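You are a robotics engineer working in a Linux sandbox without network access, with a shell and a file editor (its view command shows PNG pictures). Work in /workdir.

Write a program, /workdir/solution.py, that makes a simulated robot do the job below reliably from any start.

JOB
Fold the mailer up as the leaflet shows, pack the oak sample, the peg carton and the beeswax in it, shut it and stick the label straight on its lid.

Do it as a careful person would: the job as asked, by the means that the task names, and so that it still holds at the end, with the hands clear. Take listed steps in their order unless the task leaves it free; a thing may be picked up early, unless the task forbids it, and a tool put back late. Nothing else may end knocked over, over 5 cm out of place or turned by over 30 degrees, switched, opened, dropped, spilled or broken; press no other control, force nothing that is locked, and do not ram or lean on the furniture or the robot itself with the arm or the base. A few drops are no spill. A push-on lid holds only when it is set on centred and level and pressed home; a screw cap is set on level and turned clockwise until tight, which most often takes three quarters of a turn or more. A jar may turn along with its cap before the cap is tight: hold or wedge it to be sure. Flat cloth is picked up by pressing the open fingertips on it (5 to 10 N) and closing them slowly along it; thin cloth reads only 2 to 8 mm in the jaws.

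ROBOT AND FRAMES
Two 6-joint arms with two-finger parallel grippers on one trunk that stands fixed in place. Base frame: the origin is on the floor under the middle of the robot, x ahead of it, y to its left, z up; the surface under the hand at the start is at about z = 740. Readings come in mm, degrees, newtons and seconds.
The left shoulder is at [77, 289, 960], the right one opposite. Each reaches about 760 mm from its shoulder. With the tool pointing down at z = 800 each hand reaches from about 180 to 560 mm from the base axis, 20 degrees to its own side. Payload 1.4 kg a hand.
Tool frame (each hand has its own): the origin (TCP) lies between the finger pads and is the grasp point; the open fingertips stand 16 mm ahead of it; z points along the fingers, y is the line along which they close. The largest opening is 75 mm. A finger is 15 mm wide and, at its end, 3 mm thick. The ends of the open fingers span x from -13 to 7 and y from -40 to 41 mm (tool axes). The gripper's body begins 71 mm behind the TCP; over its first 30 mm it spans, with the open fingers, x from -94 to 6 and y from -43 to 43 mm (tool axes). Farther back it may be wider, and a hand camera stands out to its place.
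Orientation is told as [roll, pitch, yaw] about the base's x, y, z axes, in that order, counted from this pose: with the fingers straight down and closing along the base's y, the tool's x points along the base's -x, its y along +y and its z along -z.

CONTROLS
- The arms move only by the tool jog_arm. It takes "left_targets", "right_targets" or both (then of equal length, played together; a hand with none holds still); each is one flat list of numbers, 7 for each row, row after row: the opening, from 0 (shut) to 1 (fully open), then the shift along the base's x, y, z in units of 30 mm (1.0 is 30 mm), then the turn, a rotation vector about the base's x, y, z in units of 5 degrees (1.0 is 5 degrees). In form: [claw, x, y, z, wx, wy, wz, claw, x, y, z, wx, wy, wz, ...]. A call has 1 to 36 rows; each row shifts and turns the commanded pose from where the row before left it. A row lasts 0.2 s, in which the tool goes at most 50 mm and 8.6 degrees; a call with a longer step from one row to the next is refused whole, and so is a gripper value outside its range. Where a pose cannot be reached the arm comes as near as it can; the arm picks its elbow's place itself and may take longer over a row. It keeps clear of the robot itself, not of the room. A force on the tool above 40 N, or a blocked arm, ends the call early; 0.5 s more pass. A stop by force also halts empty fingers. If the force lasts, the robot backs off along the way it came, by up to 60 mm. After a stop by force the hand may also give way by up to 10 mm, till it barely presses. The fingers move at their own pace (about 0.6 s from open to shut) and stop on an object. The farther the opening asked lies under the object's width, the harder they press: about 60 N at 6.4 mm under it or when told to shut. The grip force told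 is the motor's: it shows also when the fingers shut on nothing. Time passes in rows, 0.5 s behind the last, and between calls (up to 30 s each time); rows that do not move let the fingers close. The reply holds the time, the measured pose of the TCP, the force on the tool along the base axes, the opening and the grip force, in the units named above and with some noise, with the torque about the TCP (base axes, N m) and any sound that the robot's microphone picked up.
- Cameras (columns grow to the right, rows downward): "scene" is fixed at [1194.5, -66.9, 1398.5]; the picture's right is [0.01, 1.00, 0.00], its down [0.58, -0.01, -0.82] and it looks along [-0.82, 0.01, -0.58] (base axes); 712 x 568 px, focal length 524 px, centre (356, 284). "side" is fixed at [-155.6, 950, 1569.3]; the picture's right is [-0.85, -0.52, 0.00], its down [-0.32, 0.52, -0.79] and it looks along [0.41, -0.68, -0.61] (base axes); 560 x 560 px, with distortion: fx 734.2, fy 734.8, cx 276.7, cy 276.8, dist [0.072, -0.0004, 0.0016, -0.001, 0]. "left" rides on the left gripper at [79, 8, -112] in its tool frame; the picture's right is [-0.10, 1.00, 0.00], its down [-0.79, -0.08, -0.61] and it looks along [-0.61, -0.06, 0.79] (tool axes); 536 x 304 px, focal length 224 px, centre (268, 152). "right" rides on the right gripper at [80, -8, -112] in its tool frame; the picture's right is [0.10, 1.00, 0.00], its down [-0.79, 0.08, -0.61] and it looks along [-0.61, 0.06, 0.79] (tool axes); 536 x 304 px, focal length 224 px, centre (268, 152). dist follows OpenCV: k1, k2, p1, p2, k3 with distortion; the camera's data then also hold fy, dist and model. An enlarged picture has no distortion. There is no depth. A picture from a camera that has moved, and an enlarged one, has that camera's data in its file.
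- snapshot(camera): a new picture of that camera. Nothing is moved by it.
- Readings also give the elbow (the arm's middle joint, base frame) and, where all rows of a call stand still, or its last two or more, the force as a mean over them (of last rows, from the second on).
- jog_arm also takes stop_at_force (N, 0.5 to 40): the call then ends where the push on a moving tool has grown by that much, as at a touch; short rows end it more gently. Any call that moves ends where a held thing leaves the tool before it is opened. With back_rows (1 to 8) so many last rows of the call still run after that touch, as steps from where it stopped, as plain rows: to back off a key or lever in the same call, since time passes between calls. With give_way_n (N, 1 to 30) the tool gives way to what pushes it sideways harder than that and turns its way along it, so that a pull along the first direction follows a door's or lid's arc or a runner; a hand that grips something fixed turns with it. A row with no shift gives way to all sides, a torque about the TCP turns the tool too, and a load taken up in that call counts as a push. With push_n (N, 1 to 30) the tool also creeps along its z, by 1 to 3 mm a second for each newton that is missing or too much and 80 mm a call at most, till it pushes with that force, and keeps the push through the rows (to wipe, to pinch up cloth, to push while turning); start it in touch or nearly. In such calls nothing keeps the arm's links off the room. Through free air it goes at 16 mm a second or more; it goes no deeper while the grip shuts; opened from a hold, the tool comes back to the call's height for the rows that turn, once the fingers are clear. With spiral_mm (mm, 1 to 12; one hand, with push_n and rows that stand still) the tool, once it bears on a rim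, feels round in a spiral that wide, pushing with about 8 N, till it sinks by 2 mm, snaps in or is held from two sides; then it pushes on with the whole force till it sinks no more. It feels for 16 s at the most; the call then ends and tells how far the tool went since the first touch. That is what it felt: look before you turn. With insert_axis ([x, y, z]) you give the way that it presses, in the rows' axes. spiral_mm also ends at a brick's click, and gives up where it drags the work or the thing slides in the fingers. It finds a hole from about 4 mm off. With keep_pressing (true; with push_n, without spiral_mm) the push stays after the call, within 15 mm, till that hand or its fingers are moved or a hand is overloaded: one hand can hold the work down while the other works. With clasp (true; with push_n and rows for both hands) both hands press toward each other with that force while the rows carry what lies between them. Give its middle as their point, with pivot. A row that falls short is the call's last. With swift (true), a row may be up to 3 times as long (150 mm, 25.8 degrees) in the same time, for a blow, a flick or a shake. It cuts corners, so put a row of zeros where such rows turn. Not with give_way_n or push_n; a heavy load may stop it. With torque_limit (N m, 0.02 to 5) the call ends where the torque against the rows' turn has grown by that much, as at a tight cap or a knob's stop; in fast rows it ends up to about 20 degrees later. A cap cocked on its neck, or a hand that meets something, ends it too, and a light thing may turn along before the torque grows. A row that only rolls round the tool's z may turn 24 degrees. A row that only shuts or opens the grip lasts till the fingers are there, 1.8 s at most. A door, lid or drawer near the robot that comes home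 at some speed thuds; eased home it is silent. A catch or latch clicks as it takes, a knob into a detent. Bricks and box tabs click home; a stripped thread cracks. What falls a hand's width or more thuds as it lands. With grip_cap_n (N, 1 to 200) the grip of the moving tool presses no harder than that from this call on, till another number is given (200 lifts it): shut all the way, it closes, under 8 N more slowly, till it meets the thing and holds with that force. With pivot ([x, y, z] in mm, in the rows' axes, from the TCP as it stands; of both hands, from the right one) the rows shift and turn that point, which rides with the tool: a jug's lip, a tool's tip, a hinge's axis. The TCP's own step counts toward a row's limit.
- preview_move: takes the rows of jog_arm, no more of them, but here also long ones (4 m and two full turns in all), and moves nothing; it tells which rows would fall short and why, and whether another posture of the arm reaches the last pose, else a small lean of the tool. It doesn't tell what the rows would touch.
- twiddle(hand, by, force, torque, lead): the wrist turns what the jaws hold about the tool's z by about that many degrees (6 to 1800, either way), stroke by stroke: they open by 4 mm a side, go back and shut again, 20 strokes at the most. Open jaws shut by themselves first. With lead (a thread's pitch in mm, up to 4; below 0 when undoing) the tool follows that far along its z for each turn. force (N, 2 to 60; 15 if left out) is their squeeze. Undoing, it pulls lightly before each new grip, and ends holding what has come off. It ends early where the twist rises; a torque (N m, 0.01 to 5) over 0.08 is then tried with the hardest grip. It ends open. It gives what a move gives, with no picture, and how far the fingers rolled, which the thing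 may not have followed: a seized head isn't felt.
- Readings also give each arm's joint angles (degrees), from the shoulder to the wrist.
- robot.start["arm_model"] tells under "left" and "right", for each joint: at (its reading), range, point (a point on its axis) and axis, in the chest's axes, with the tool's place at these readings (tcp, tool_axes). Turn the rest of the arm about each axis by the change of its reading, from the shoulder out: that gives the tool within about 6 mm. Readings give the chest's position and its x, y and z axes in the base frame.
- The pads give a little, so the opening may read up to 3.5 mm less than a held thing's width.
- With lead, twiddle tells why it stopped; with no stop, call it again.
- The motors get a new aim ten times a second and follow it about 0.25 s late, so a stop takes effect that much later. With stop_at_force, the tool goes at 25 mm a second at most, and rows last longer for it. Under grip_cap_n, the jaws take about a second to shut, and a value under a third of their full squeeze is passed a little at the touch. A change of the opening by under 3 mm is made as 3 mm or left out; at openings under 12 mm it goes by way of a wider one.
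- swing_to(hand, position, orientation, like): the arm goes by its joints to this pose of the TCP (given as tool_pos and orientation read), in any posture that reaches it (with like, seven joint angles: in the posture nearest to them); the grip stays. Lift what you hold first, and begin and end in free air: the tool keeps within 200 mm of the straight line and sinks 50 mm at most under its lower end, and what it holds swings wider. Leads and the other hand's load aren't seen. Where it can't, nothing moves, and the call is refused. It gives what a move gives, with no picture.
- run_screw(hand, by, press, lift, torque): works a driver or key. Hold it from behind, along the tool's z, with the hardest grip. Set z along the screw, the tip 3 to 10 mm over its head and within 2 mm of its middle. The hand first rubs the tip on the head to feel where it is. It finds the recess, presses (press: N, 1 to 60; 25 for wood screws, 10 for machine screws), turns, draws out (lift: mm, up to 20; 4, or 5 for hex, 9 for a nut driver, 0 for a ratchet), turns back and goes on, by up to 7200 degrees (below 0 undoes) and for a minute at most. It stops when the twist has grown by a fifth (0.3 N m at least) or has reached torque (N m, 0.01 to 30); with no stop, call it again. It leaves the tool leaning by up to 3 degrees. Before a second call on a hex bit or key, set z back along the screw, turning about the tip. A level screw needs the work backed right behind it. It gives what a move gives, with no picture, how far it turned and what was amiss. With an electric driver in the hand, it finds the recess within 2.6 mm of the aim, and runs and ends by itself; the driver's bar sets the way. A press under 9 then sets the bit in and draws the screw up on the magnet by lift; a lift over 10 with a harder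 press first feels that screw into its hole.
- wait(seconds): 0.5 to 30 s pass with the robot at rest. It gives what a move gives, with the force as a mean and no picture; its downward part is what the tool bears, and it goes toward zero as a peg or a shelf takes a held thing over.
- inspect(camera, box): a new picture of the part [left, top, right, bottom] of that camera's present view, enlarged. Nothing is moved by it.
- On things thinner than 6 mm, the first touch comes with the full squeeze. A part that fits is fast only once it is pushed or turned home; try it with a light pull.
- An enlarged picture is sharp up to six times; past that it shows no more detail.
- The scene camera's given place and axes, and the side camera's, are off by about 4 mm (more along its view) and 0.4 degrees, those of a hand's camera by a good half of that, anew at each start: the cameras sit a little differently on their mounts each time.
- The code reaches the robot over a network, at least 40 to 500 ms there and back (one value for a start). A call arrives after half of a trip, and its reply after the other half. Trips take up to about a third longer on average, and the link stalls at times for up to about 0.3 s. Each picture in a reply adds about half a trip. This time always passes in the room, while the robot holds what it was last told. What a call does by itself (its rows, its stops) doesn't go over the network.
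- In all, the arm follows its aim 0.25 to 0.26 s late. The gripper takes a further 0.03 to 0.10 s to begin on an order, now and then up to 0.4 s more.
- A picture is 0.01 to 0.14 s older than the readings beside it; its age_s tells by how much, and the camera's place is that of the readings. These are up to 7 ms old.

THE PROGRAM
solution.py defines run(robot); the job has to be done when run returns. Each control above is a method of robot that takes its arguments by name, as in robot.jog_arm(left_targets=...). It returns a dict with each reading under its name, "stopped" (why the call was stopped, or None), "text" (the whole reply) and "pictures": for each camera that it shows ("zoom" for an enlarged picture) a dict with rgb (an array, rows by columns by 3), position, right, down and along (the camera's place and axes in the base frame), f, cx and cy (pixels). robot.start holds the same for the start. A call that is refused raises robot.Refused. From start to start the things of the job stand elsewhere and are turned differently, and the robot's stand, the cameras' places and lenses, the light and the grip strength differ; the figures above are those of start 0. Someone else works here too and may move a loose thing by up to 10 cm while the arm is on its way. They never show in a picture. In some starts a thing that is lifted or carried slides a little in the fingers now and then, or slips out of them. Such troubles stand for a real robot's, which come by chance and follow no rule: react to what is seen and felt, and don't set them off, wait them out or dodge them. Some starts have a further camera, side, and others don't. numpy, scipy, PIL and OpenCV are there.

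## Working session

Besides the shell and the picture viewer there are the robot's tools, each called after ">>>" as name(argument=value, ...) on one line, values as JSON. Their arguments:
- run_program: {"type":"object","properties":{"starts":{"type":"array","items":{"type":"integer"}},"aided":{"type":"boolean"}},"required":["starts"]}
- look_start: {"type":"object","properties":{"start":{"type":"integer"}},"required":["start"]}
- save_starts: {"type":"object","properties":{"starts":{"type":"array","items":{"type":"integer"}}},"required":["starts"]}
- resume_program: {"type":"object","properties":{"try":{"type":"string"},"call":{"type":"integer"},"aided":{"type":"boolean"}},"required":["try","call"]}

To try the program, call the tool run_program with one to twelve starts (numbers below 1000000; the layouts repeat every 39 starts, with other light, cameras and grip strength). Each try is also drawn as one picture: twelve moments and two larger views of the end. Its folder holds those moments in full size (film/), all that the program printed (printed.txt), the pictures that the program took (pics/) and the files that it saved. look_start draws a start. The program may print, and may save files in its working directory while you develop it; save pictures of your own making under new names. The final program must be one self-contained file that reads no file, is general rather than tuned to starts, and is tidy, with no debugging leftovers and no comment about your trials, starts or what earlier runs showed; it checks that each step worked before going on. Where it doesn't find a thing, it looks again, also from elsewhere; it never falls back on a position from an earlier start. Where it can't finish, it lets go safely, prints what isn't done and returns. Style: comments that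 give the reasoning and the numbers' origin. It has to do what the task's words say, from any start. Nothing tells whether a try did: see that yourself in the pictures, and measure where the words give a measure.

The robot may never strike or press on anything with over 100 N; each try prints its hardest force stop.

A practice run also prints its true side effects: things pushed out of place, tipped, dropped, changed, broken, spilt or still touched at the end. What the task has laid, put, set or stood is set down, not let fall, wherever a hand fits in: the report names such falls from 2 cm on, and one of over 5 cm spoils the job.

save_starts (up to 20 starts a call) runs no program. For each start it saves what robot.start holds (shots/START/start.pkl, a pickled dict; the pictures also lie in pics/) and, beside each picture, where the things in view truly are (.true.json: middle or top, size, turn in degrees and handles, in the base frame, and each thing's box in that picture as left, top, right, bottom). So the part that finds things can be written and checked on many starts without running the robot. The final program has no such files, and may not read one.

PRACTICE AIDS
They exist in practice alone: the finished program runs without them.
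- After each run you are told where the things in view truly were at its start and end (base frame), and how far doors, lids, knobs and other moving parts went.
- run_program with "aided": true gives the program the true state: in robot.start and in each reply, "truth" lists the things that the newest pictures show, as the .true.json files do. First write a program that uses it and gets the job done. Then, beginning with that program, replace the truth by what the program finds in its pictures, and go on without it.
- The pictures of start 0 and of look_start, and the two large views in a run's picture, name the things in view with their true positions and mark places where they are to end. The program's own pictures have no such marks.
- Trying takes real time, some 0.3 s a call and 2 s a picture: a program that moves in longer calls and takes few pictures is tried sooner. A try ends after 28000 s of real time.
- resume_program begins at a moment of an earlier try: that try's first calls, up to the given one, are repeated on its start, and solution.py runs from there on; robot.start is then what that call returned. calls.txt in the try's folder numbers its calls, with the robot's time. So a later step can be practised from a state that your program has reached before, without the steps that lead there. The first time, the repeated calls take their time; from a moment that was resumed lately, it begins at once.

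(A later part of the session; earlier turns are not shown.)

```bash
cd /workdir && cat src/i_push.py src/j_fold.py
```

```text
# ---------------------------------------------------------------- bringing the mailer to where it can be worked on
# A lie is the mailer's x, y and yaw. In the plans for pushes, places and turns are complex numbers.

# Where the blank's friction acts and its radius of gyration, from the area of its panels.
FRICTION_MIDDLE, FRICTION_RADIUS = 50j, 165.0
LIE_SCALE = np.array([1, 1, np.radians(FRICTION_RADIUS)])
# Edges of the right half that a fingertip can push on, with their inward normals.
PUSH_SITES = [(236, -1), (207 + 54j, -1j), (207 - 54j, 1j), (45 - 127.5j, 1j), (144 - 86j, -1),
              (144 + 86j, -1), (141 + 197j, -1), (131 + 117.5j, -0.47 - 0.88j), (77 + 268j, -1), (40 + 305j, -1j)]
PUSHES = np.array([(site, normal, normal * heading(slant), travel)
                   for site, normal in PUSH_SITES + [(-np.conj(site), -np.conj(normal)) for site, normal in PUSH_SITES]
                   for slant in (-18, 0, 18) for travel in (10, 18, 28, 40, 54, 70, 88, 108)])
RUN_UP = 19.0


def lying(lie):
    return shift(lie[0], lie[1], TABLE) @ spin(Z, lie[2])


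def pushed(site, force, travel):
    """The blank's shift and turn, in its own frame, while a fingertip that sticks at `site` travels so far."""
    rate = (np.conj(site - FRICTION_MIDDLE) * force).imag / FRICTION_RADIUS ** 2 + 1e-9
    turn = np.exp(1j * rate * travel / np.abs(force + 1j * rate * (site - FRICTION_MIDDLE)))
    return (force - 1j * rate * FRICTION_MIDDLE) * (turn - 1) / (1j * rate), turn


def apart(place, turn, lie):
    """About how far the blank's points are from where they would be in a lie."""
    return np.hypot(np.abs(place - flat(lie) + (turn - heading(lie[2])) * FRICTION_MIDDLE),
                    FRICTION_RADIUS * np.angle(turn / heading(lie[2])))


class Pusher(Carrier):
    def lie(self):
        return self.world.x[self.world.at["mailer"]]

    def short_of(self, goal):
        change = goal - self.lie()
        return np.r_[change[:2], (change[2] + 180) % 360 - 180]

    def reach(self, hand, places):
        """By how many mm an upright hand's places on the table are within its reach and clear of the crossbar."""
        distance = np.abs(places - flat(self.arms[hand].chain.points[0]))
        return np.min([505 - distance, distance - 215, places.real - 232, SIDE[hand] * places.imag + 90], 0)

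    def next_push(self, goal):
        """How near to the goal the best series of pushes in a beam search gets, and its first push. A push counts
        as 8 mm, which is about what its outcome is off."""
        site, normal, force, travel = PUSHES.T
        for_blank, for_hand = self.room.plan(8, 12), self.room.plan(32, 65)
        outline = flat(EDGE_POINT[EDGE_CUT][::7])
        place, turn = flat(self.lie()[None]), heading(self.lie()[2:])
        # What is too near already may stay so, but get no nearer.
        least = min(for_blank(place + turn * outline).min() - 1, 0)
        first, best = None, (np.inf, np.inf, None)
        for depth in range(7):
            p, r = place[:, None], turn[:, None]
            lies = [(p + r * step, r * spun) for step, spun in (pushed(site, force, travel.real * k) for k in (0.5, 1))]
            tips = np.array([p + r * (site - RUN_UP * normal)] + [p2 + r2 * (site - 7 * normal) for p2, r2 in lies])
            fine = (np.max([self.reach(hand, tips).min(0) for hand in HANDS], 0) > 0) & (for_hand(tips).min(0) > 0)
            parent, action = np.nonzero(fine & (np.abs(lies[1][0].real - 360) < 105))
            fine = np.min([for_blank(p2[parent, action, None] + r2[parent, action, None] * outline).min(1)
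                           for p2, r2 in lies], 0) >= least
            parent, action = parent[fine], action[fine]
            if len(parent) == 0:
                break
            place, turn = (part[parent, action] for part in lies[1])
            left = apart(place, turn, goal)
            # Of series that end alike, the one whose first push gains most is the least hurt by a surprise.
            first = np.c_[action, left] if first is None else first[parent]
            cost = np.maximum(left, 8) + 0.12 * first[:, 1] + 8 * depth
            order = np.argsort(cost)
            if cost[order[0]] < best[0]:
                best = cost[order[0]], left[order[0]], PUSHES[int(first[order[0], 0])]
            if left[order[0]] < 8:
                break
            cells = np.round(np.c_[place.real, place.imag, np.angle(turn) * FRICTION_RADIUS][order] / 14)
            kept = order[np.sort(np.unique(cells, axis=0, return_index=True)[1])[:120]]
            place, turn, first = place[kept], turn[kept], first[kept]
        return best[1:]

    def stroke_along(self, tips, z, lean, down, lie):
        """Draws the shut fingertips along places at the height z, pressing `down`, and looks whether the lie is reached."""
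        hand = max(HANDS, key=lambda hand: self.reach(hand, tips).min())
        # The camera points outward, as far as the wrist turns.
        camera = SIDE[hand] * max(90, SIDE[hand] * bearing(tips.mean() - flat(self.arms[hand].chain.points[0])) + 80)
        ways = np.gradient(tips) / np.abs(np.gradient(tips))
        path = [touch(solid(tip, z), -Z, camera, solid(lean, 0), 0, solid(2.5 * way, -down)) for tip, way in zip(tips, ways)]
        start, end = path[0].but(force=NOTHING), path[-1].but(force=NOTHING).moved(shift(*solid(-6 * ways[-1], 4)))
        self.stand_by(OTHER[hand])
        self.travel(hand, start.moved(shift(z=5)), 95, within=2.5)
        self.push(50, 1, **{hand: [start.but(force=-(down + 1) * Z)]})
        self.push(60, 1, **{hand: path[1:]})
        self.go(**{hand: [end, end.moved(shift(z=110))]}); self.say(f'stroke {hand} {z} {tips[0]:.0f} -> {lie}')
        self.world.reset(self.world.at["mailer"], lie, (3, 3, 1))
        self.survey((), 12 + abs(tips[-1] - tips[0]) / 3, (hand, "scene"))

    def push_blank(self, goal):
        left, push = self.next_push(goal)
        if left > 25 and self.lie()[0] > 375:
            return self.draw_nearer()
        self.require(push is not None, "no edge of the blank can be pushed")
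        (site, normal, force, travel), place, turn = push, flat(self.lie()), heading(self.lie()[2])
        step, spun = pushed(site, force, np.linspace(0, travel.real, 5))
        # The 4 degrees of lean keep the fingertip from riding up on the card.
        self.stroke_along(place + turn * np.r_[site - RUN_UP * normal, step + spun * (site - 7 * normal)], TABLE, 4 * turn * normal, 2,
                          solid(place + turn * step[-1], bearing(turn * spun[-1])))

    def draw_nearer(self):
        """For a blank whose far edges are out of reach: fingertips pressed on it take it along, if only by jerks."""
        spots = flat(self.lie()) + heading(self.lie()[2]) * np.array([128, -128, 70, -70, 93j, -93j])
        tips = max((spot - np.linspace(0, 90, 4) for spot in spots), key=lambda tips: max(self.reach(hand, tips).min() for hand in HANDS))
        self.stroke_along(tips, TABLE + CARD, -6, 5, self.lie() - (70, 0, 0))


# ---------------------------------------------------------------- folding

TOWARD = {"back": 1, "front": -1}


# A point on the cut edge of each panel that has to come up off the table.
EDGES = {"back ear": (144, 88), "front ear": (144, -88), "outer": (235.3, 0)}


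# A step is done when its crease is past `least` degrees; after a mishap, the creases may be anywhere in `ranges`.
Step = namedtuple("Step", "what action crease least ranges")


def roll_ranges(hand):
    """A side flap is still straight, or it has been rolled and has sprung back more or less."""
    states = [(angle, 0, 0) for angle in range(0, 61, 5)] + [(angle,) * 3 for angle in range(30, 91, 5)]
    return {(f"{hand} outer", f"{hand} top", f"{hand} inner"): np.array(states)}


class Folder(Pusher):
    def pad(self, hand, crease, angle, overlap, along=0.0, across=0.0):
        """The outer finger's pad on the cut edge of an ear or side flap; from 35 degrees on it slips down behind it."""
        frame = self.panel(hand, "right " + crease, {"right " + crease: angle})
        lean = np.interp(angle, (10, 60), (18 if crease == "outer" else 8, 27))
        overlap = np.interp(angle, (35, 70), (overlap, 10))
        return hooked(frame, EDGES[crease], -X, -90, (lean, 0), (0, -16, 16.3), overlap, along, across, 32)

    def take_edge(self, hand, ear):
        """Brings the pad to bear on the edge, as low as the table lets it. Returns how far it reaches under the edge."""
        rest = self.angle(f"{hand} {ear}")
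        overlap = np.clip(apply(self.panel(hand, "right " + ear), (*EDGES[ear], 0))[2], 0, 10)
        on = self.pad(hand, ear, rest, overlap)
        clear, down = on.moved(shift(overlap / 2 - 0.5)).but(40), -3 * Z * (overlap < 10)
        self.move(hand, clear.moved(shift(z=5)), speed=80, within=1)
        self.press(hand, clear.but(force=down), speed=30, rest=1)
        self.press(hand, on.but(force=down / 3 - 3.5 * X), speed=30, rest=1); self.show("edge", hand)
        return rest, overlap

    def fold_ear(self, hand, ear):
        """Folds an ear flat on its wall, from where it springs back upright. The pad's friction lifts a flat edge only
        till it pops over, at some 20 degrees; but the crease then keeps it a few mm up, and the pad gets a better hold."""
        name = f"{hand} {ear}"
        self.hold(OTHER[hand], *(((70, 37), 0, (30, -2)) if ear == "back ear" else ((76, -39), 0, (33, 2))))
        over = self.pad(hand, ear, 0, 0).but(40).moved(shift(4, 0, 25))
        self.move(hand, over.moved(shift(z=85)))
        for tries in range(8):
            self.move(hand, over)
            self.survey({name: (0, 100)}, 1, [hand])
            rest, overlap = self.take_edge(hand, ear)
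            top = 174 if overlap > 2.8 else 26 + 3 * tries
            path = [self.pad(hand, ear, a, overlap, np.interp(a, (30, 75), (3.5, 0)), 1.2) for a in steps(rest, top, 10)[1:]]
            self.press(hand, *path[:2], speed=50)
            self.press(hand, *path[2:], *[self.pad(hand, ear, top, 10, 0, 4)] * (top > 90), speed=70, rest=1); self.show("top", hand)
            if top < 90:
                self.move(hand, path[-1].but(40, NOTHING).moved(shift(14, 0, 5)))
                self.world.expect(name, rest + 3, 4)
                continue
            back = [self.pad(hand, ear, a, 10) for a in steps(top, 82, 25)]
            self.press(hand, *back, back[-1].moved(shift(15)), speed=170)
            self.move(hand, over.moved(shift(25, 0, 60)))
            self.world.expect(name, 93, 4)
            self.survey({name: (0, 100)}, 1, [hand])
            if self.angle(name) > 80:
                self.park(hand)
                return self.let_go(OTHER[hand])
        raise Hindered(f"the {name} did not come up")

    def crease_flap(self, hand):
        """A side flap is too stiff for the pad's friction. The other hand lifts the blank by the ear next to it, so
        that the pad gets well under the flap's edge, and sets it down again."""
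        other, ear = OTHER[hand], self.angle(f"{hand} front ear")

        def holding(angle, height=0.0, force=0.0):
            jaws = aim(apply(hinge("left front ear", angle), (-133, -100, CARD / 2)), -90, (angle - 90, 0), 0, -force * Z, (0, 0, 10))
            # The blank tips about its far corner, the line from the wing to the tuck flap, 377 mm from the ear.
            return jaws.moved(spin(unit((-71, 84, 0)), np.degrees(height / 377), (141, 214, 0)))

        self.stand_by(hand)
        self.pinch(other, holding(104).moved(shift(0.8 * (ear - 104))), 200)
        self.press(other, holding(112), holding(112, 40, -1), speed=80, rest=1); self.show("lifted", other)
        on = self.pad(hand, "outer", 17, 13).moved(shift(5))
        self.move(hand, on.but(44).moved(shift(6, 0, 50)), on.but(44).moved(shift(6)), within=2)
        self.press(hand, on.but(force=-3 * X), speed=40, rest=1); self.show("edge", hand)
        self.play({other: self.placed(other, [holding(112), holding(112, 0, 8)]),
                   hand: self.placed(hand, [self.pad(hand, "outer", 22, 13, 3, 1.2)])}, 50, 1); self.show("down", hand, other)
        self.press(hand, *[self.pad(hand, "outer", a, 13, np.interp(a, (30, 75), (3, 0)), 1.2) for a in steps(22, 60, 10)[1:]], speed=70, rest=1)
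        self.show("top", hand, other)
        back = [self.pad(hand, "outer", a, 13) for a in steps(60, 20)]
        self.press(hand, *back, back[-1].but(44).moved(shift(8)), speed=120)
        self.stand_by(hand)
        self.press(other, holding(102, 0, 4), speed=100)
        self.unpinch(other)
        self.park(hand)
        self.world.expect(f"{hand} outer", 24, 4)
        self.survey({f"{hand} outer": (0, 40), f"{hand} front ear": (80, 105)}, 8)

    def pinching(self, wall, angle, lean, width=0.0, press=0.0, turn=0.0):
        """The jaws round the corner of an ear; they push toward the wall's crease (`press`) and round it (`turn`)."""
        s = TOWARD[wall]
        point = apply(hinge(wall, angle), (88.5, s * 106, 44.5))
        radius = unit((point - (0, s * 59, CARD / 2)) * (0, 1, 1))
        return aim(point, -90, (0, lean), width, turn * np.cross(s * X, radius) - press * radius, (0, 0, 10))

    def raise_front(self, hand):
        """Sets the front wall upright by its ear. The lid leaves no room to turn the hand with it, so the ear turns
        between jaws that barely press."""
        rest = self.angle("front")

        def pinching(angle):
            turn = np.interp(angle, (rest - 10, 10 + 1.8 * rest), (0, 5.5))
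            return self.pinching("front", angle, np.interp(angle, (rest, 91), (-24, -12)), 0, 0, turn)

        self.pinch(hand, pinching(rest), 4)
        self.press(hand, *[pinching(a) for a in steps(rest, 95, 10)], speed=60); self.show("front", hand)
        self.press(hand, pinching(95).moved(shift(z=-6)).but(force=-12 * Z), rest=1); self.show("up", hand)
        self.world.expect("front", 90, 3)

    def stroke(self, hand, wall, last, lean):
        """Turns a wall on to `last` degrees by a firm grip on its ear, taken with the given lean, and keeps hold of it.
        The hand turns with the wall and presses down beside the crease, so that the blank needs no other hold."""
        first, s = self.angle(wall), TOWARD[wall]

        def turned(angle, force, torque=300.0):
            tool = self.pinching(wall, first, lean).moved(hinge(wall, angle - first)).tool
            return Aim(tool, 0, -force * Z, apply(inverse(tool), (88.5, s * (59 - torque / force), 0)))

        self.pinch(hand, self.pinching(wall, first, lean), 200)
        if self.arms[OTHER[hand]].aim.width == 0:
            self.press(hand, turned(first, 4, 150), speed=60)
            self.unpinch(OTHER[hand])
        self.press(hand, *[turned(a, np.interp(a, (30, 90), (4, 10))) for a in steps(first, last, 8)[1:]], speed=50, rest=1)
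        self.show(f"{wall} {last}", hand)
        self.world.expect(wall, last - 1, 2)
        self.survey({wall: (last - 15, last + 5)}, 8)

    def crease_front(self):
        if self.angle("front") < 20:
            self.stroke("right", "front", 33, -5)
        self.stroke("left", "front", 70, -16)
        self.stroke("right", "front", 94, -20)
        self.unpinch("right")
        self.world.expect("front", 45, 4)
        self.survey({"front": (20, 70)}, 6)

    def bend_lid_back(self, hand):
        def pushing(angle, force):
            frame = self.panel(hand, "lid", {"lid": angle})
            return touch(apply(frame, (68, 215, CARD)), -frame[:3, 2], -34, (16, -26), 0, -force * frame[:3, 2])

        near = pushing(0, 0).moved(shift(y=-20))
        self.move(hand, near.moved(shift(60, -30, 20)), near)
        self.press(hand, *[pushing(a, 2) for a in steps(0, -66)], speed=80, rest=1); self.show("bent", hand, OTHER[hand])
        self.press(hand, *[pushing(a, 0) for a in steps(-66, -15)], near, near.moved(shift(60, -30, 0)), speed=170)
        self.park(hand)
        self.world.expect("lid", -32, 4)
        self.survey({"lid": (-50, 5), "back": (50, 70)}, 6)

    def astride(self, tilt, force=0.0, height=66.7, swing=0.0):
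        """The open fingers on the top edges of both ears, or with a tilt on the back one alone."""
        level = aim((86.5, 0, height), 0, (20, 0), 68, at=(-0.7, 0, 16.3))
        tilted = level.moved(spin(Z, swing, (86.5, 36.5, 0)) @ spin(-X, tilt, (0, 36.5, height)))
        return Aim(tilted.tool, 68, -force * Z, (-0.7, -36.5 if tilt else -3, 16.3))

    def close_walls(self, hand):
        """The other hand takes over the back wall, and then the front wall too, so that this one is free for the roll."""
        other, walls = OTHER[hand], {"back": (60, 95), "front": (40, 95), "lid": (-60, 0)}
        down = self.astride(9)
        self.move(other, down.moved(shift(20, -10, 50)), down.moved(shift(z=8)), within=1.5)
        self.press(other, down, self.astride(9, 16), speed=40, rest=1); self.show("landed", other)
        self.unpinch(hand); self.show("alone", other)
        self.survey(walls, 4)
        # The fingertip may slip off either side of the ear's edge.
        for swing in (0, -3, 3):
            self.require(self.angle("back") > 80, "the back wall has slipped")
            self.press(other, self.astride(9, 16, swing=swing), speed=30)
            self.raise_front(hand)
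            both = self.astride(0, 22, swing=swing)
            self.press(other, both, speed=30, rest=1); self.show("both", other)
            self.unpinch(hand); self.show("alone", other)
            # Against their stops the walls lean in by 2 degrees and bar the roll; 7 mm more between them leave it room.
            self.press(other, both.but(63), rest=1); self.show("closed", other)
            self.press(other, both.but(70), rest=1); self.show("spread", other)
            self.survey(walls, 4)
            if min(self.angle("back"), self.angle("front")) > 80:
                return
        raise Hindered("the front wall did not stay up")

    def rolled(self, hand, outer, top, inner):
        return self.panel(hand, "right inner", {"right outer": outer, "right top": top, "right inner": inner})

    def curl(self, hand):
        """Takes a side flap up and over the ears with the back of the inner finger, which ends inside the box."""
        def pushing(outer, top, inner, force):
            frame = self.rolled(hand, outer, top, inner)
            lean = blend(outer + top + inner - 90, (0, 66, 90, 180), (24, 20, 20, 0), (-6, -18, -18, -8))
            point = apply(frame, (np.interp(inner, (0, 90), (221, 211)), -19, 0))
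            width = OPEN if top < 90 else (np.interp(inner, (60, 90), (101, 96)) - point[0]) / cos(lean[0])
            return touch(point, frame[:3, 2], -90, lean, width, force * frame[:3, 2], 1)

        def lifting(outer, force):
            width = np.interp(outer, (45, 90), (10, OPEN))
            return hooked(self.rolled(hand, outer, 0, 0), (235.3, -12), -X, -90, (24, -6), (0, width / 2 + 4.5, 16.3), 14,
                          force * np.interp(outer, (40, 75), (1.5, 0)), force, width)

        rest, bent = self.angle(f"{hand} outer"), self.angle(f"{hand} top") + self.angle(f"{hand} inner") - 90
        if bent < -50:
            near = lifting(rest, 0).moved(shift(8))
            self.move(hand, near.moved(shift(10, 0, 40)), near, within=2)
            self.press(hand, *[lifting(a, np.interp(a, (rest, 85), (0.5, 1.3))) for a in steps(rest, 90)], speed=70); self.show("upright", hand)
            self.press(hand, *[pushing(90, a, 0, 2.5) for a in steps(15, 90)], speed=70); self.show("level", hand)
        else:
            # A roll that has sprung open would land on the ears, unless the outer finger first sets its wall upright.
            astride = pushing(90, 90, 0, 0).moved(shift(-4, 0, 6))
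            path = [astride.but(force=-3 * X).moved(hinge("right outer", a - 90)) for a in steps(rest - 8, 90, 8)]
            near = path[0].but(force=NOTHING)
            self.move(hand, near.drawn_back(50).moved(shift(z=40)), near.drawn_back(50), near, within=2)
            self.press(hand, *path, speed=50); self.show("upright again", hand)
        self.press(hand, *[pushing(90, 90, a, 3) for a in steps(0, 45, 10)[1:]], speed=50); self.show("45", hand)
        self.press(hand, *[pushing(90, 90, a, np.interp(a, (45, 80), (3, 0))) for a in steps(45, 72, 10)[1:]], speed=50); self.show("72", hand)

    def squeeze_side(self, hand):
        """Shuts the jaws on the outer and inner wall, and then draws the inner one down till its tabs are in their slots."""
        def jaws(lean, height=31, down=3):
            return aim((88.5, -19, height), -90, (lean, -8), 0, -down * Z)

        # The tabs scrape on the floor. Rolling the squeezing hand outward draws the inner wall up by the 2 mm they need.
        for lean, grip in ((0, 18), (13, 25), (13, 200), (0, 200), (18, 200), (0, 200), (8, 200), (0, 200)):
            self.press(hand, jaws(lean), rest=5, grip_cap_n=grip); self.show(f"pinched {lean}", hand)
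            if self.arms[hand].width < 11:
                # The jaws make no small changes, so the light, sliding grip is reached by way of the hardest.
                self.press(hand, jaws(0), rest=2, grip_cap_n=200)
                self.press(hand, jaws(0), rest=3, grip_cap_n=8)
                self.press(hand, jaws(-5, 26, 18), speed=25, rest=2); self.show("drawn down", hand)
                if self.clicks:
                    break
                self.press(hand, jaws(0, 26, 0), rest=1)
                self.press(hand, jaws(0).but(16), rest=1, grip_cap_n=200)
        self.press(hand, jaws(0, 22, 0), speed=100, rest=1)
        self.press(hand, jaws(0, 22, 0).but(32), rest=3, grip_cap_n=200); self.show("opened", hand)
        self.move(hand, aim((89.7, -19, 35), -90, (0, -8), 32), aim((89.7, -34, 114), -90, (0, -8), 32))

    def roll_side(self, hand):
        """Each of the two tabs clicks as it takes. Till then only friction holds the roll, and it may spring open."""
        (creases,) = roll_ranges(hand)
        for _ in range(4):
            self.clicks = 0
            if self.angle(creases[0]) < 80:
                self.curl(hand)
            else:
                self.move(hand, *[aim((89.7, -19, z), -90, (0, -8), 32) for z in (110, 31)], within=2)
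            self.squeeze_side(hand)
            for crease in creases:
                self.world.expect(crease, 90, 0.5)
            self.survey(() if self.clicks else roll_ranges(hand), 3, [hand])
            if self.angle(creases[0]) > 80:
                down = aim((87, 0, 72), -90, (0, -8), 0)
                self.move(hand, down.moved(shift(z=25)), down.moved(shift(z=7)), within=1.5)
                self.press(hand, down.but(force=-13 * Z), speed=30, rest=2); self.show("home", hand)
                self.press(hand, down, speed=100)
                if self.clicks:
                    for crease in creases:
                        self.world.expect(crease, 90, 0.5)
                    return self.park(hand)
                self.move(hand, down.moved(shift(10, -20, 50)).but(OPEN))
                self.survey(roll_ranges(hand), 3, [hand])
        raise Hindered(f"the {hand} tabs did not click home")

    def hold_side(self, hand):
        """The wall's top is right over the floor's edge; only a push toward the middle keeps the box from tipping."""
        on = self.astride(0, 0, 73)
        self.move(hand, on.moved(shift(z=35)), on.moved(shift(z=7)), within=2)
        self.press(hand, on, on.but(force=(-6, 0, -22)), speed=60); self.show("holds", hand)

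    def raise_walls(self):
        """Raises the back and front walls, and locks them with the right side's roll."""
        if self.angle("back") < 20:
            self.stroke("right", "back", 32, -6)
        self.stroke("left", "back", 63, -6)
        if self.angle("lid") > -22:
            self.bend_lid_back("right")
        self.stroke("right", "back", 94, -6)
        self.close_walls("right")
        self.roll_side("right")
        self.let_go("left")
        self.survey()

    def roll_left(self):
        self.hold_side("right")
        self.roll_side("left")
        self.let_go("right")
        self.survey()

    def drag(self, goal):
        """Takes the mailer to a lie by a rolled side wall, or else by an upright ear."""
        change, choices = lying(goal) @ inverse(self.world.floor()), []
        for hand in HANDS:
            if self.angle(f"{hand} inner") > 80:
                handles = [(aim((89.7, -19, 45), -90, (0, -8)), 12)]
            else:
                handles = [(self.pinching(wall, self.angle(wall), -5 - 0.3 * self.angle(wall)), CARD)
                           for wall in TOWARD if self.angle(f"{hand} {wall} ear") > 80]
            for handle, thickness in handles:
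                tool = self.placed(hand, [handle])[0].tool
                margin = self.hand_margins(hand, np.array([tool, change @ tool]), self.room.feeder(), 34).min()
                choices.append((min(margin, 1) + thickness / 50 + min(margin, 3) / 100, hand, handle, thickness))
        _, hand, handle, thickness = max(choices, key=lambda choice: choice[0])
        self.stand_by(OTHER[hand])
        self.pinch(hand, handle, 200 if thickness == CARD else 25, thickness)
        self.insist(hand, [self.arms[hand].aim.moved(change).but(force=-1 * Z)], speed=60); self.show("dragged", hand)
        self.world.reset(self.world.at["mailer"], goal, (3, 3, 1.5))
        self.unpinch(hand)
        self.park(*HANDS)
        self.survey((), 20)

    def ear_steps(self):
        return [Step(f"fold the {hand} {ear}", partial(self.fold_ear, hand, ear), f"{hand} {ear}", 80, {f"{hand} {ear}": (0, 100)})
                for hand in ("right", "left") for ear in ("back ear", "front ear")]

    def box_steps(self):
        return [*(Step(f"crease the {hand} flap", partial(self.crease_flap, hand), f"{hand} outer", 14, {f"{hand} outer": (0, 40)})
                  for hand in ("right", "left")),
                Step("crease the front wall", self.crease_front, "front", 38, {"front": (0, 70)}),
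                Step("raise the walls and roll the right side", self.raise_walls, "right inner", 80,
                     {"back": (0, 95), "front": (20, 95), "lid": (-50, 5), **roll_ranges("right")}),
                Step("roll the left side", self.roll_left, "left inner", 80, roll_ranges("left"))]
```

```bash
cd /workdir && cat src/k_shut.py src/l_label.py
```

```text
# ---------------------------------------------------------------- shutting

WING_CREASE, LID_CREASE, TUCK_CREASE = 81.7, 128.0, 243.0
BESIDE = aim((215, 0, 200), 0, (40, -14), OPEN)


def in_plane(frame, point, slant, width, at=(0, 0, 10)):
    """The jaws round a panel, coming from its right side and by `slant` degrees from its far end."""
    return aim(NOTHING, 0, (90 - slant, 0), width, at=at).moved(frame @ shift(*point) @ spin(X, -90))


class Shutter(Folder):
    def steady(self, hand):
        """Presses the box on the table by the front end of a side wall, leaning out of the lid's way."""
        if self.holds(hand):
            return
        if self.holds(OTHER[hand]):
            self.let_go(OTHER[hand])
        self.park(*HANDS)
        self.survey()
        on = aim((93, -18, 73), -127, (23, -25))
        self.move(hand, on.moved(shift(15, 0, 45)), on.moved(shift(z=7)), within=1.5)
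        self.press(hand, on, on.but(force=(-5, 0, -20)), speed=50); self.show("steady", hand)

    def look_at_lid(self, hand, ranges):
        self.move(hand, BESIDE)
        self.survey(ranges, 3, (hand, "scene"))

    def raise_lid(self, hand, last=18):
        def pulling(angle, force):
            frame = self.panel(hand, "tuck", {"lid": angle})
            return aim(apply(frame, (10, 305, 0)), -105, (14, -39), 0, force * frame[:3, 2], (7, 0, -2))

        self.steady(OTHER[hand])
        rest = self.angle("lid")
        near = pulling(rest, 0).moved(shift(y=10, z=6))
        self.move(hand, near.moved(shift(120)), near)
        self.press(hand, *[pulling(a, 1.2) for a in steps(rest, last, 10)], speed=70, rest=1); self.show("raised", hand)
        self.press(hand, *[pulling(a, 0) for a in steps(last, -12)], pulling(-12, 0).moved(shift(120)), speed=120)
        self.world.expect("lid", 2, 5)
        self.look_at_lid(hand, {"lid": (-35, 30)})

    def fold_wing(self, hand):
        name = hand + " wing"

        def pinching(angle, lid, width=0):
            frame = self.panel(hand, "right wing", {"lid": lid, "right wing": angle})
            return in_plane(frame, (WING_CREASE + 42, LID_CREASE + 68, CARD / 2), 42, width)

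        self.steady(OTHER[hand])
        lid = self.angle("lid")
        around = pinching(self.angle(name), lid, 40)
        self.move(hand, around.drawn_back(60), around, within=2)
        self.press(hand, around.but(0), rest=5, grip_cap_n=200); self.show("pinched", hand)
        self.require(0.8 < self.arms[hand].width < 6, "the card is not in the jaws")
        low = min(lid, 0)
        self.press(hand, *[pinching(a, low) for a in steps(0, 105, 10)], speed=80, rest=1); self.show("twisted", hand)
        self.press(hand, *[pinching(a, low) for a in steps(105, 53, 10)], speed=120)
        self.press(hand, pinching(53, low, 36), rest=2)
        self.move(hand, pinching(53, low, 36).drawn_back(55), pinching(15, low, 36).drawn_back(75))
        self.world.expect(name, 53, 5)
        self.look_at_lid(hand, {"lid": (-35, 30), name: (0, 80)})

        def squeezing(angle, force):
            # The front fingertip goes round the crease at 42 mm; the rear finger backs the lid.
            front, rear = CARD / 2 + 42 * sin(angle) - CARD / 2 * cos(angle), np.interp(angle, (90, 130), (-6, 0))
            frame = self.panel(hand, "lid", {"lid": np.interp(angle, (60, 90), (lid, min(lid, 0)))})
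            jaws = in_plane(frame, (WING_CREASE + 42 * cos(angle) + 5, LID_CREASE + 68, CARD / 2 + (front + rear) / 2), 30,
                            front - rear + 3 * (angle < 175) - 4 * (angle >= 175), (0, 0, 16))
            return jaws.but(force=(-force * sin(angle), 0, -force / 2))

        lid, rest = self.angle("lid"), self.angle(name)
        near = squeezing(max(rest, 50), 0).moved(shift(12))
        self.move(hand, near.drawn_back(60), near, within=2)
        self.press(hand, *[squeezing(a, np.interp(a, (50, 110), (0.5, 3))) for a in steps(max(rest, 50), 120, 10)], speed=50); self.show("120", hand)
        self.press(hand, *[squeezing(a, 3) for a in steps(120, 170, 10)[1:]], speed=40); self.show("170", hand)
        self.press(hand, squeezing(180, 0).but(0), rest=4); self.show("flat", hand)
        self.press(hand, *[squeezing(a, 0) for a in steps(160, 75, 15)], speed=70); self.show("let", hand)
        self.move(hand, squeezing(75, 0).drawn_back(60))
        self.world.expect(name, 93, 5)
        self.look_at_lid(hand, {"lid": (-35, 30), name: (30, 110)})

    def crease_tuck(self, hand):
        def pinching(lid, tuck, width=0):
            frame = self.panel(hand, "tuck", {"lid": lid, "tuck": tuck})
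            return in_plane(frame, (38, TUCK_CREASE + 44, CARD / 2), 68, width)

        self.steady(OTHER[hand])
        # Up there the wrist must lean toward the robot by 15 degrees; the closing jaws bend the flap by what is lacking.
        lacking = max(15 - self.angle("lid"), 0)
        lid, first = self.angle("lid") - 0.38 * lacking, 1.38 * lacking
        around = pinching(lid, first, 44)
        self.move(hand, around.drawn_back(40).moved(shift(70)), around.drawn_back(40), around, within=2)
        self.press(hand, around.but(0), rest=5, grip_cap_n=200); self.show("pinched", hand)
        self.require(0.8 < self.arms[hand].width < 6, "the card is not in the jaws")
        self.press(hand, *[pinching(np.interp(a, (first, 116), (lid, -44)), a) for a in steps(first, 116, 8)], speed=70, rest=1); self.show("creased", hand)
        self.press(hand, *[pinching(np.interp(a, (58, 116), (-15, -44)), a) for a in steps(116, 58, 10)], speed=100); self.show("back", hand)
        self.require(self.arms[hand].width > 0.8, "the flap has slipped from the jaws")
        self.press(hand, pinching(-15, 58, 36), rest=2)
        self.move(hand, pinching(-15, 58, 36).drawn_back(45), pinching(-15, 58, 36).drawn_back(45).moved(shift(90)))
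        self.world.expect("lid", -8, 5)
        self.world.expect("tuck", 55, 2)
        self.look_at_lid(hand, {"lid": (-40, 20)})

    def shut(self, hand):
        self.steady(OTHER[hand])
        lid, rest = self.angle("lid"), self.angle("tuck")

        def force(lid, tuck):
            """What the front fingertip must put on the flap to turn both creases (some 150 and 190 N mm)."""
            across = np.clip(3.5 * (tuck - rest), 0, 190) / 38
            along = (150 - across * (115 * cos(tuck) + 38)) / (115 * sin(tuck))
            return self.panel(hand, "tuck", {"lid": lid, "tuck": tuck})[:3, :3] @ (0, along, across)

        def pushing(lid, tuck, lean, width):
            frame = self.panel(hand, "tuck", {"lid": lid, "tuck": tuck})
            return against("tuck", frame, (20, TUCK_CREASE + 38), 0, (22, -lean), width, 1).but(force=force(lid, tuck))

        def astride(lid, tuck):
            """The fingertips on both sides of the ridge: their distance sets the flap's angle."""
            frames = [self.panel(hand, name, {"lid": lid, "tuck": tuck}) for name in ("tuck", "lid")]
            front, rear = apply(frames[0], (25, TUCK_CREASE + 38, 1)), apply(frames[1], (25, TUCK_CREASE - 30, -2))
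            span = rear - front
            return aim((front + rear) / 2, 0, (22, -np.degrees(np.arctan2(span[2], span[1]))), np.linalg.norm(span),
                       force(lid, tuck), (7, 0, 16.3))

        def pressing(lid, lean, force, width=OPEN):
            frame = self.panel(hand, "lid", {"lid": lid})
            return aim(apply(frame, (25, TUCK_CREASE - 30, 1)), 0, (22, -lean), width, force * frame[:3, 2], (7, -width / 2, 16.3))

        near = pushing(lid, rest - 14, 22, OPEN).but(force=NOTHING)
        self.move(hand, near.moved(shift(100, 0, 45)), near.moved(shift(z=35)), near, within=2)
        knots, lids = (min(rest + 5, 79), 80, 97), np.maximum(lid, (-90, 20, 42))
        path = [pushing(np.interp(a, knots, lids), a, *blend(a, knots, (22, 18, 12), (75, 75, 50))) for a in steps(knots[0], 97, 3)]
        lacking = self.insist(hand, self.placed(hand, path)); self.show("lid 42", hand)
        # The flap's end clears the front wall if it is folded by 108 degrees when the lid is at 57.
        for path in ([astride(max(np.interp(a, (100, 118), (43, 47)), lid), a) for a in steps(100, 118, 4)],
                     [astride(a, 118) for a in steps(max(47, lid), 56, 4)], [astride(a, 117) for a in steps(56, 66, 4)]):
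            lacking = self.insist(hand, self.placed(hand, path), lacking); self.show("folded", hand)
        self.press(hand, pressing(66, 45, 3, 40), pressing(67, 25, 3, 60), pressing(68, 6, 3), speed=60, rest=1); self.show("opened", hand)
        self.press(hand, *[pressing(a, 6, np.interp(a, (66, 90), (3, 7))) for a in steps(70, 91, 6)], speed=40, rest=1); self.show("down", hand)
        self.press(hand, pressing(91, 6, 14), speed=40, rest=1); self.show("home", hand)
        self.press(hand, pressing(90, 6, 0), pressing(90, 6, 0).moved(shift(z=30)), speed=60, rest=1); self.show("off", hand)
        self.world.expect("lid", 88, 2)
        self.world.expect("tuck", 90, 2)
        self.look_at_lid(hand, {"lid": (40, 92)})
        self.let_go(OTHER[hand])

    def lid_steps(self):
        lid = {"lid": (-45, 40)}
        return [Step("raise the lid", partial(self.raise_lid, "right"), "lid", -14, lid),
                *(Step(f"fold the {hand} wing", partial(self.fold_wing, hand), f"{hand} wing", 80, {**lid, f"{hand} wing": (0, 110)})
                  for hand in ("right", "left")),
                Step("crease the tuck flap", partial(self.crease_tuck, "left"), "tuck", 35, {**lid, ("tuck",): np.array([[0], [15], [55]])}),
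                Step("shut the lid", partial(self.shut, "left"), "lid", 85, {"lid": (-30, 92), "tuck": (30, 125)})]


# ---------------------------------------------------------------- the label

# Where the leaflet shows the label, in the mailer's frame.
LABEL_SPOT = shift(20.5, 0, 72)
# The label hangs 87 mm from the grip, and has to pass over the feeder and the box.
LABEL_WAY = 175
LID_HOLDS = [aim((89, 27, 73), -59, (22, 8)), aim((89, 20, 73), -75, (28, 14)), aim((88, 0, 73), -90, (25, 8))]


def label_jaws(slant, side, tilt, free, width=0.0):
    """The jaws round the label's near end, in its frame. They come in `slant` degrees off its length, with either
    `side` up, and the label is bent up by `tilt` about a line `free` mm from the grip."""
    grip, fingers = np.array([-22 * sin(slant), -37, 0]), np.array([sin(slant), cos(slant), 0])
    level = pose(np.c_[np.cross(side * Z, fingers), side * Z, fingers], grip) @ shift(z=-12)
    return Aim(spin(-X, tilt, grip + free * Y) @ level, width)


def under_edge(slant, side, tilt, raised, behind=0.0):
    """The lower pad on the label's edge while that is bent up by `raised` degrees, 29 mm from the feeder's rim.
    The upper fingertip stays 13 mm over the label."""
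    width = np.interp(raised, (0, tilt), (min((17 * sin(tilt) + 13) / cos(tilt), OPEN), 16))
    edge = 29 * np.array([0, cos(tilt) - cos(raised), sin(raised) - sin(tilt)])
    return label_jaws(slant, side, tilt, 16, width).moved(shift(*edge + (width / 2 - behind) * np.array([0, sin(tilt), cos(tilt)])))


def laying(slant, side, tilt, turn, free, width=0.0, back=0.0):
    return label_jaws(slant, side, tilt, free, width).moved(LABEL_SPOT @ spin(Z, turn) @ shift(y=-back))


def leaving(*plan):
    return [laying(*plan, 14, 14, back) for back in (0, 36)]


class Labeller(Shutter):
    """The feeder stands on the right, so the right hand takes the label."""

    def plan_label(self):
        """The grip's slant and side, the tilts at the feeder and on the lid, and the label's turn on the lid."""
        feeder, box = self.room.feeder()[:1], [(self.world.floor(), (-95, -61, 0), (95, 61, 60))]
        slants, sides, tilts = np.arange(-75, 76, 7.5), (1, -1), np.array([30, 40, 45, 50, 55, 60, 66])

        def costs(frame, boxes, poses):
            aims = [[one.moved(frame) for one in poses(slant, side, tilt)] for slant in slants for side in sides for tilt in tilts]
            margins = []
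            for stage in [*zip(*aims), [raised_to(way[-1], TABLE + LABEL_WAY) for way in aims]]:
                tools, widths = np.array([one.tool for one in stage]), np.array([one.width for one in stage])
                margins += [self.hand_margins("right", tools, boxes, widths), (hand_points(tools, widths)[0][..., 2].min(1) - TABLE) / 12]
            return shortfall(np.min(margins, 0)).reshape(-1, len(tilts))

        take = 0.004 * np.abs(tilts - 57) + costs(self.room.label.frame(), feeder, lambda *grip: [
            under_edge(*grip, 0, 7), under_edge(*grip, 0, 7).drawn_back(35), label_jaws(*grip, 16), label_jaws(*grip, 90)])
        plans = []
        for turn in (0, 180):
            lay = 0.006 * np.abs(tilts - 45) + costs(self.world.floor(), feeder + box, lambda *grip: [*leaving(*grip, turn), laying(*grip, turn, 87)])
            for k, (slant, side) in enumerate((slant, side) for slant in slants for side in sides):
                gap = self.best_hold(leaving(slant, side, tilts[lay[k].argmin()], turn))[1]
                plans.append((take[k].min() + lay[k].min() + shortfall(gap / 30) + 0.002 * abs(slant) + turn / 1000,
                              slant, side, tilts[take[k].argmin()], tilts[lay[k].argmin()], turn))
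        self.say('label plan', min(plans))
        self.require(min(plans)[0] < 1.5, "the label cannot be reached")
        return min(plans)[1:]

    def look_at_label(self):
        """Looks down on the label's place with the right hand; tells whether the label is there."""
        label = self.room.label
        overs = [aim(solid(label.place, TABLE + 140), camera, solid(lean * heading(camera), 0), OPEN)
                 for lean in (0, -12, 12) for camera in range(0, 360, 15)]
        margins = self.hand_margins("right", np.array([over.tool for over in overs]), self.room.feeder())
        self.travel("right", overs[np.argmax(np.minimum(margins, 2))], 120)
        return self.spot(label, self.toned([self.view("right")]), 130)

    def take_label(self, slant, side, tilt):
        frame = self.room.label.frame()
        around = under_edge(slant, side, tilt, 0, 7).moved(frame)
        self.travel("right", around.drawn_back(35), 130, within=2)
        self.go(right=[around], within=1.5, speed=60)
        self.push(30, 1, right=[under_edge(slant, side, tilt, raised).moved(frame) for raised in steps(0, tilt, 12)])
        self.push(50, 4, grip_cap_n=200, right=[label_jaws(slant, side, tilt, 16).moved(frame)]); self.show("label pinched", "right")
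        peeled = label_jaws(slant, side, tilt, 90).moved(frame)
        self.push(50, 1, right=[peeled, raised_to(peeled, TABLE + LABEL_WAY)]); self.show("label peeled", "right")

    def best_hold(self, clear_of):
        """The way for the left hand to hold the shut box that keeps farthest from the right hand's aims, and that gap."""
        def gap(hold):
            both = self.placed("left", [hold] * len(clear_of)), self.placed("right", clear_of)
            return arms_apart(*[(np.array([one.tool for one in aims]), np.array([one.width for one in aims])) for aims in both]).min()

        return max(((hold, gap(hold)) for hold in LID_HOLDS), key=lambda pair: pair[1])

    def hold_lid(self, *clear_of):
        on = self.best_hold(clear_of)[0]
        self.travel("left", self.placed("left", [on.moved(shift(25, 0, 40))])[0], 105)
        self.move("left", on.moved(shift(z=7)), within=2)
        self.press("left", on, on.but(force=(-3, 0, -16)), rest=1); self.show("holds", "left")

    def lay_label(self, *plan):
        """Rolls the label on from its far end. The lower pad sticks to the glue, and is drawn out from under the tail."""
        self.move("right", laying(*plan, 87).moved(shift(z=14)), within=1.5, speed=90); self.show("label over", "right")
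        self.press("right", laying(*plan, 80), speed=40, rest=1)
        self.press("right", laying(*plan, 14), speed=40, rest=1); self.show("label laid", "right")
        opened, drawn = leaving(*plan)
        self.hold_lid(opened, drawn)
        self.press("right", opened, rest=3)
        self.press("right", drawn, speed=40, rest=1); self.show("label left", "right")
        self.move("right", drawn.moved(shift(z=35)))
        self.let_go("left")

    def wipe_label(self, turn):
        """Strokes across the label with the shut fingertips, which are 15 mm wide, from its far end to its tail."""
        lanes = np.linspace(43, -43, 7) * cos(turn)
        path = [touch(apply(LABEL_SPOT, (side * 32 * (-1) ** k, lane, 0)), -Z, -90, (20, 0), 0, (side * (-1) ** k, 0, -4))
                for k, lane in enumerate(lanes) for side in (-1, 1)]
        above = [end.but(force=NOTHING).moved(shift(z=8)) for end in (path[0], path[-1])]
        self.travel("right", self.placed("right", above)[0], 105, within=2)
        self.hold_lid(*path)
        self.press("right", *path, above[1], speed=70); self.show("wiped", "right")
        self.park("right")
        self.let_go("left")

    def stick_label(self):
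        label = self.room.label
        self.park(*HANDS)
        self.survey()
        self.stand_by("left")
        for _ in range(4):
            if not self.look_at_label():
                self.search_for(label)
                continue
            slant, side, at_feeder, on_lid, turn = self.plan_label()
            self.take_label(slant, side, at_feeder)
            # The jaws read 0.3 mm on the label, and 0 on nothing.
            if self.arms["right"].width > 0.1:
                break
        else:
            raise Hindered("the label did not come off the feeder")
        (over,) = self.placed("right", [laying(slant, side, on_lid, turn, 87)])
        self.travel("right", raised_to(over, TABLE + LABEL_WAY), LABEL_WAY, speed=110)
        self.park("left")
        self.survey((), 3, ("left", "scene"))
        self.lay_label(slant, side, on_lid, turn)
        self.wipe_label(turn)
        self.survey()
        spot = self.world.floor() @ LABEL_SPOT
        label.place, label.yaw, label.base = flat(spot[:3, 3]), bearing(flat(spot[:3, 0])), 70
        self.require(self.spot(label, self.toned([self.view(hand) for hand in HANDS]), 50), "the label is not on the lid")
        self.require(abs(label.yaw - bearing(flat(spot[:3, 0]))) < 6, "the label is crooked")
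```

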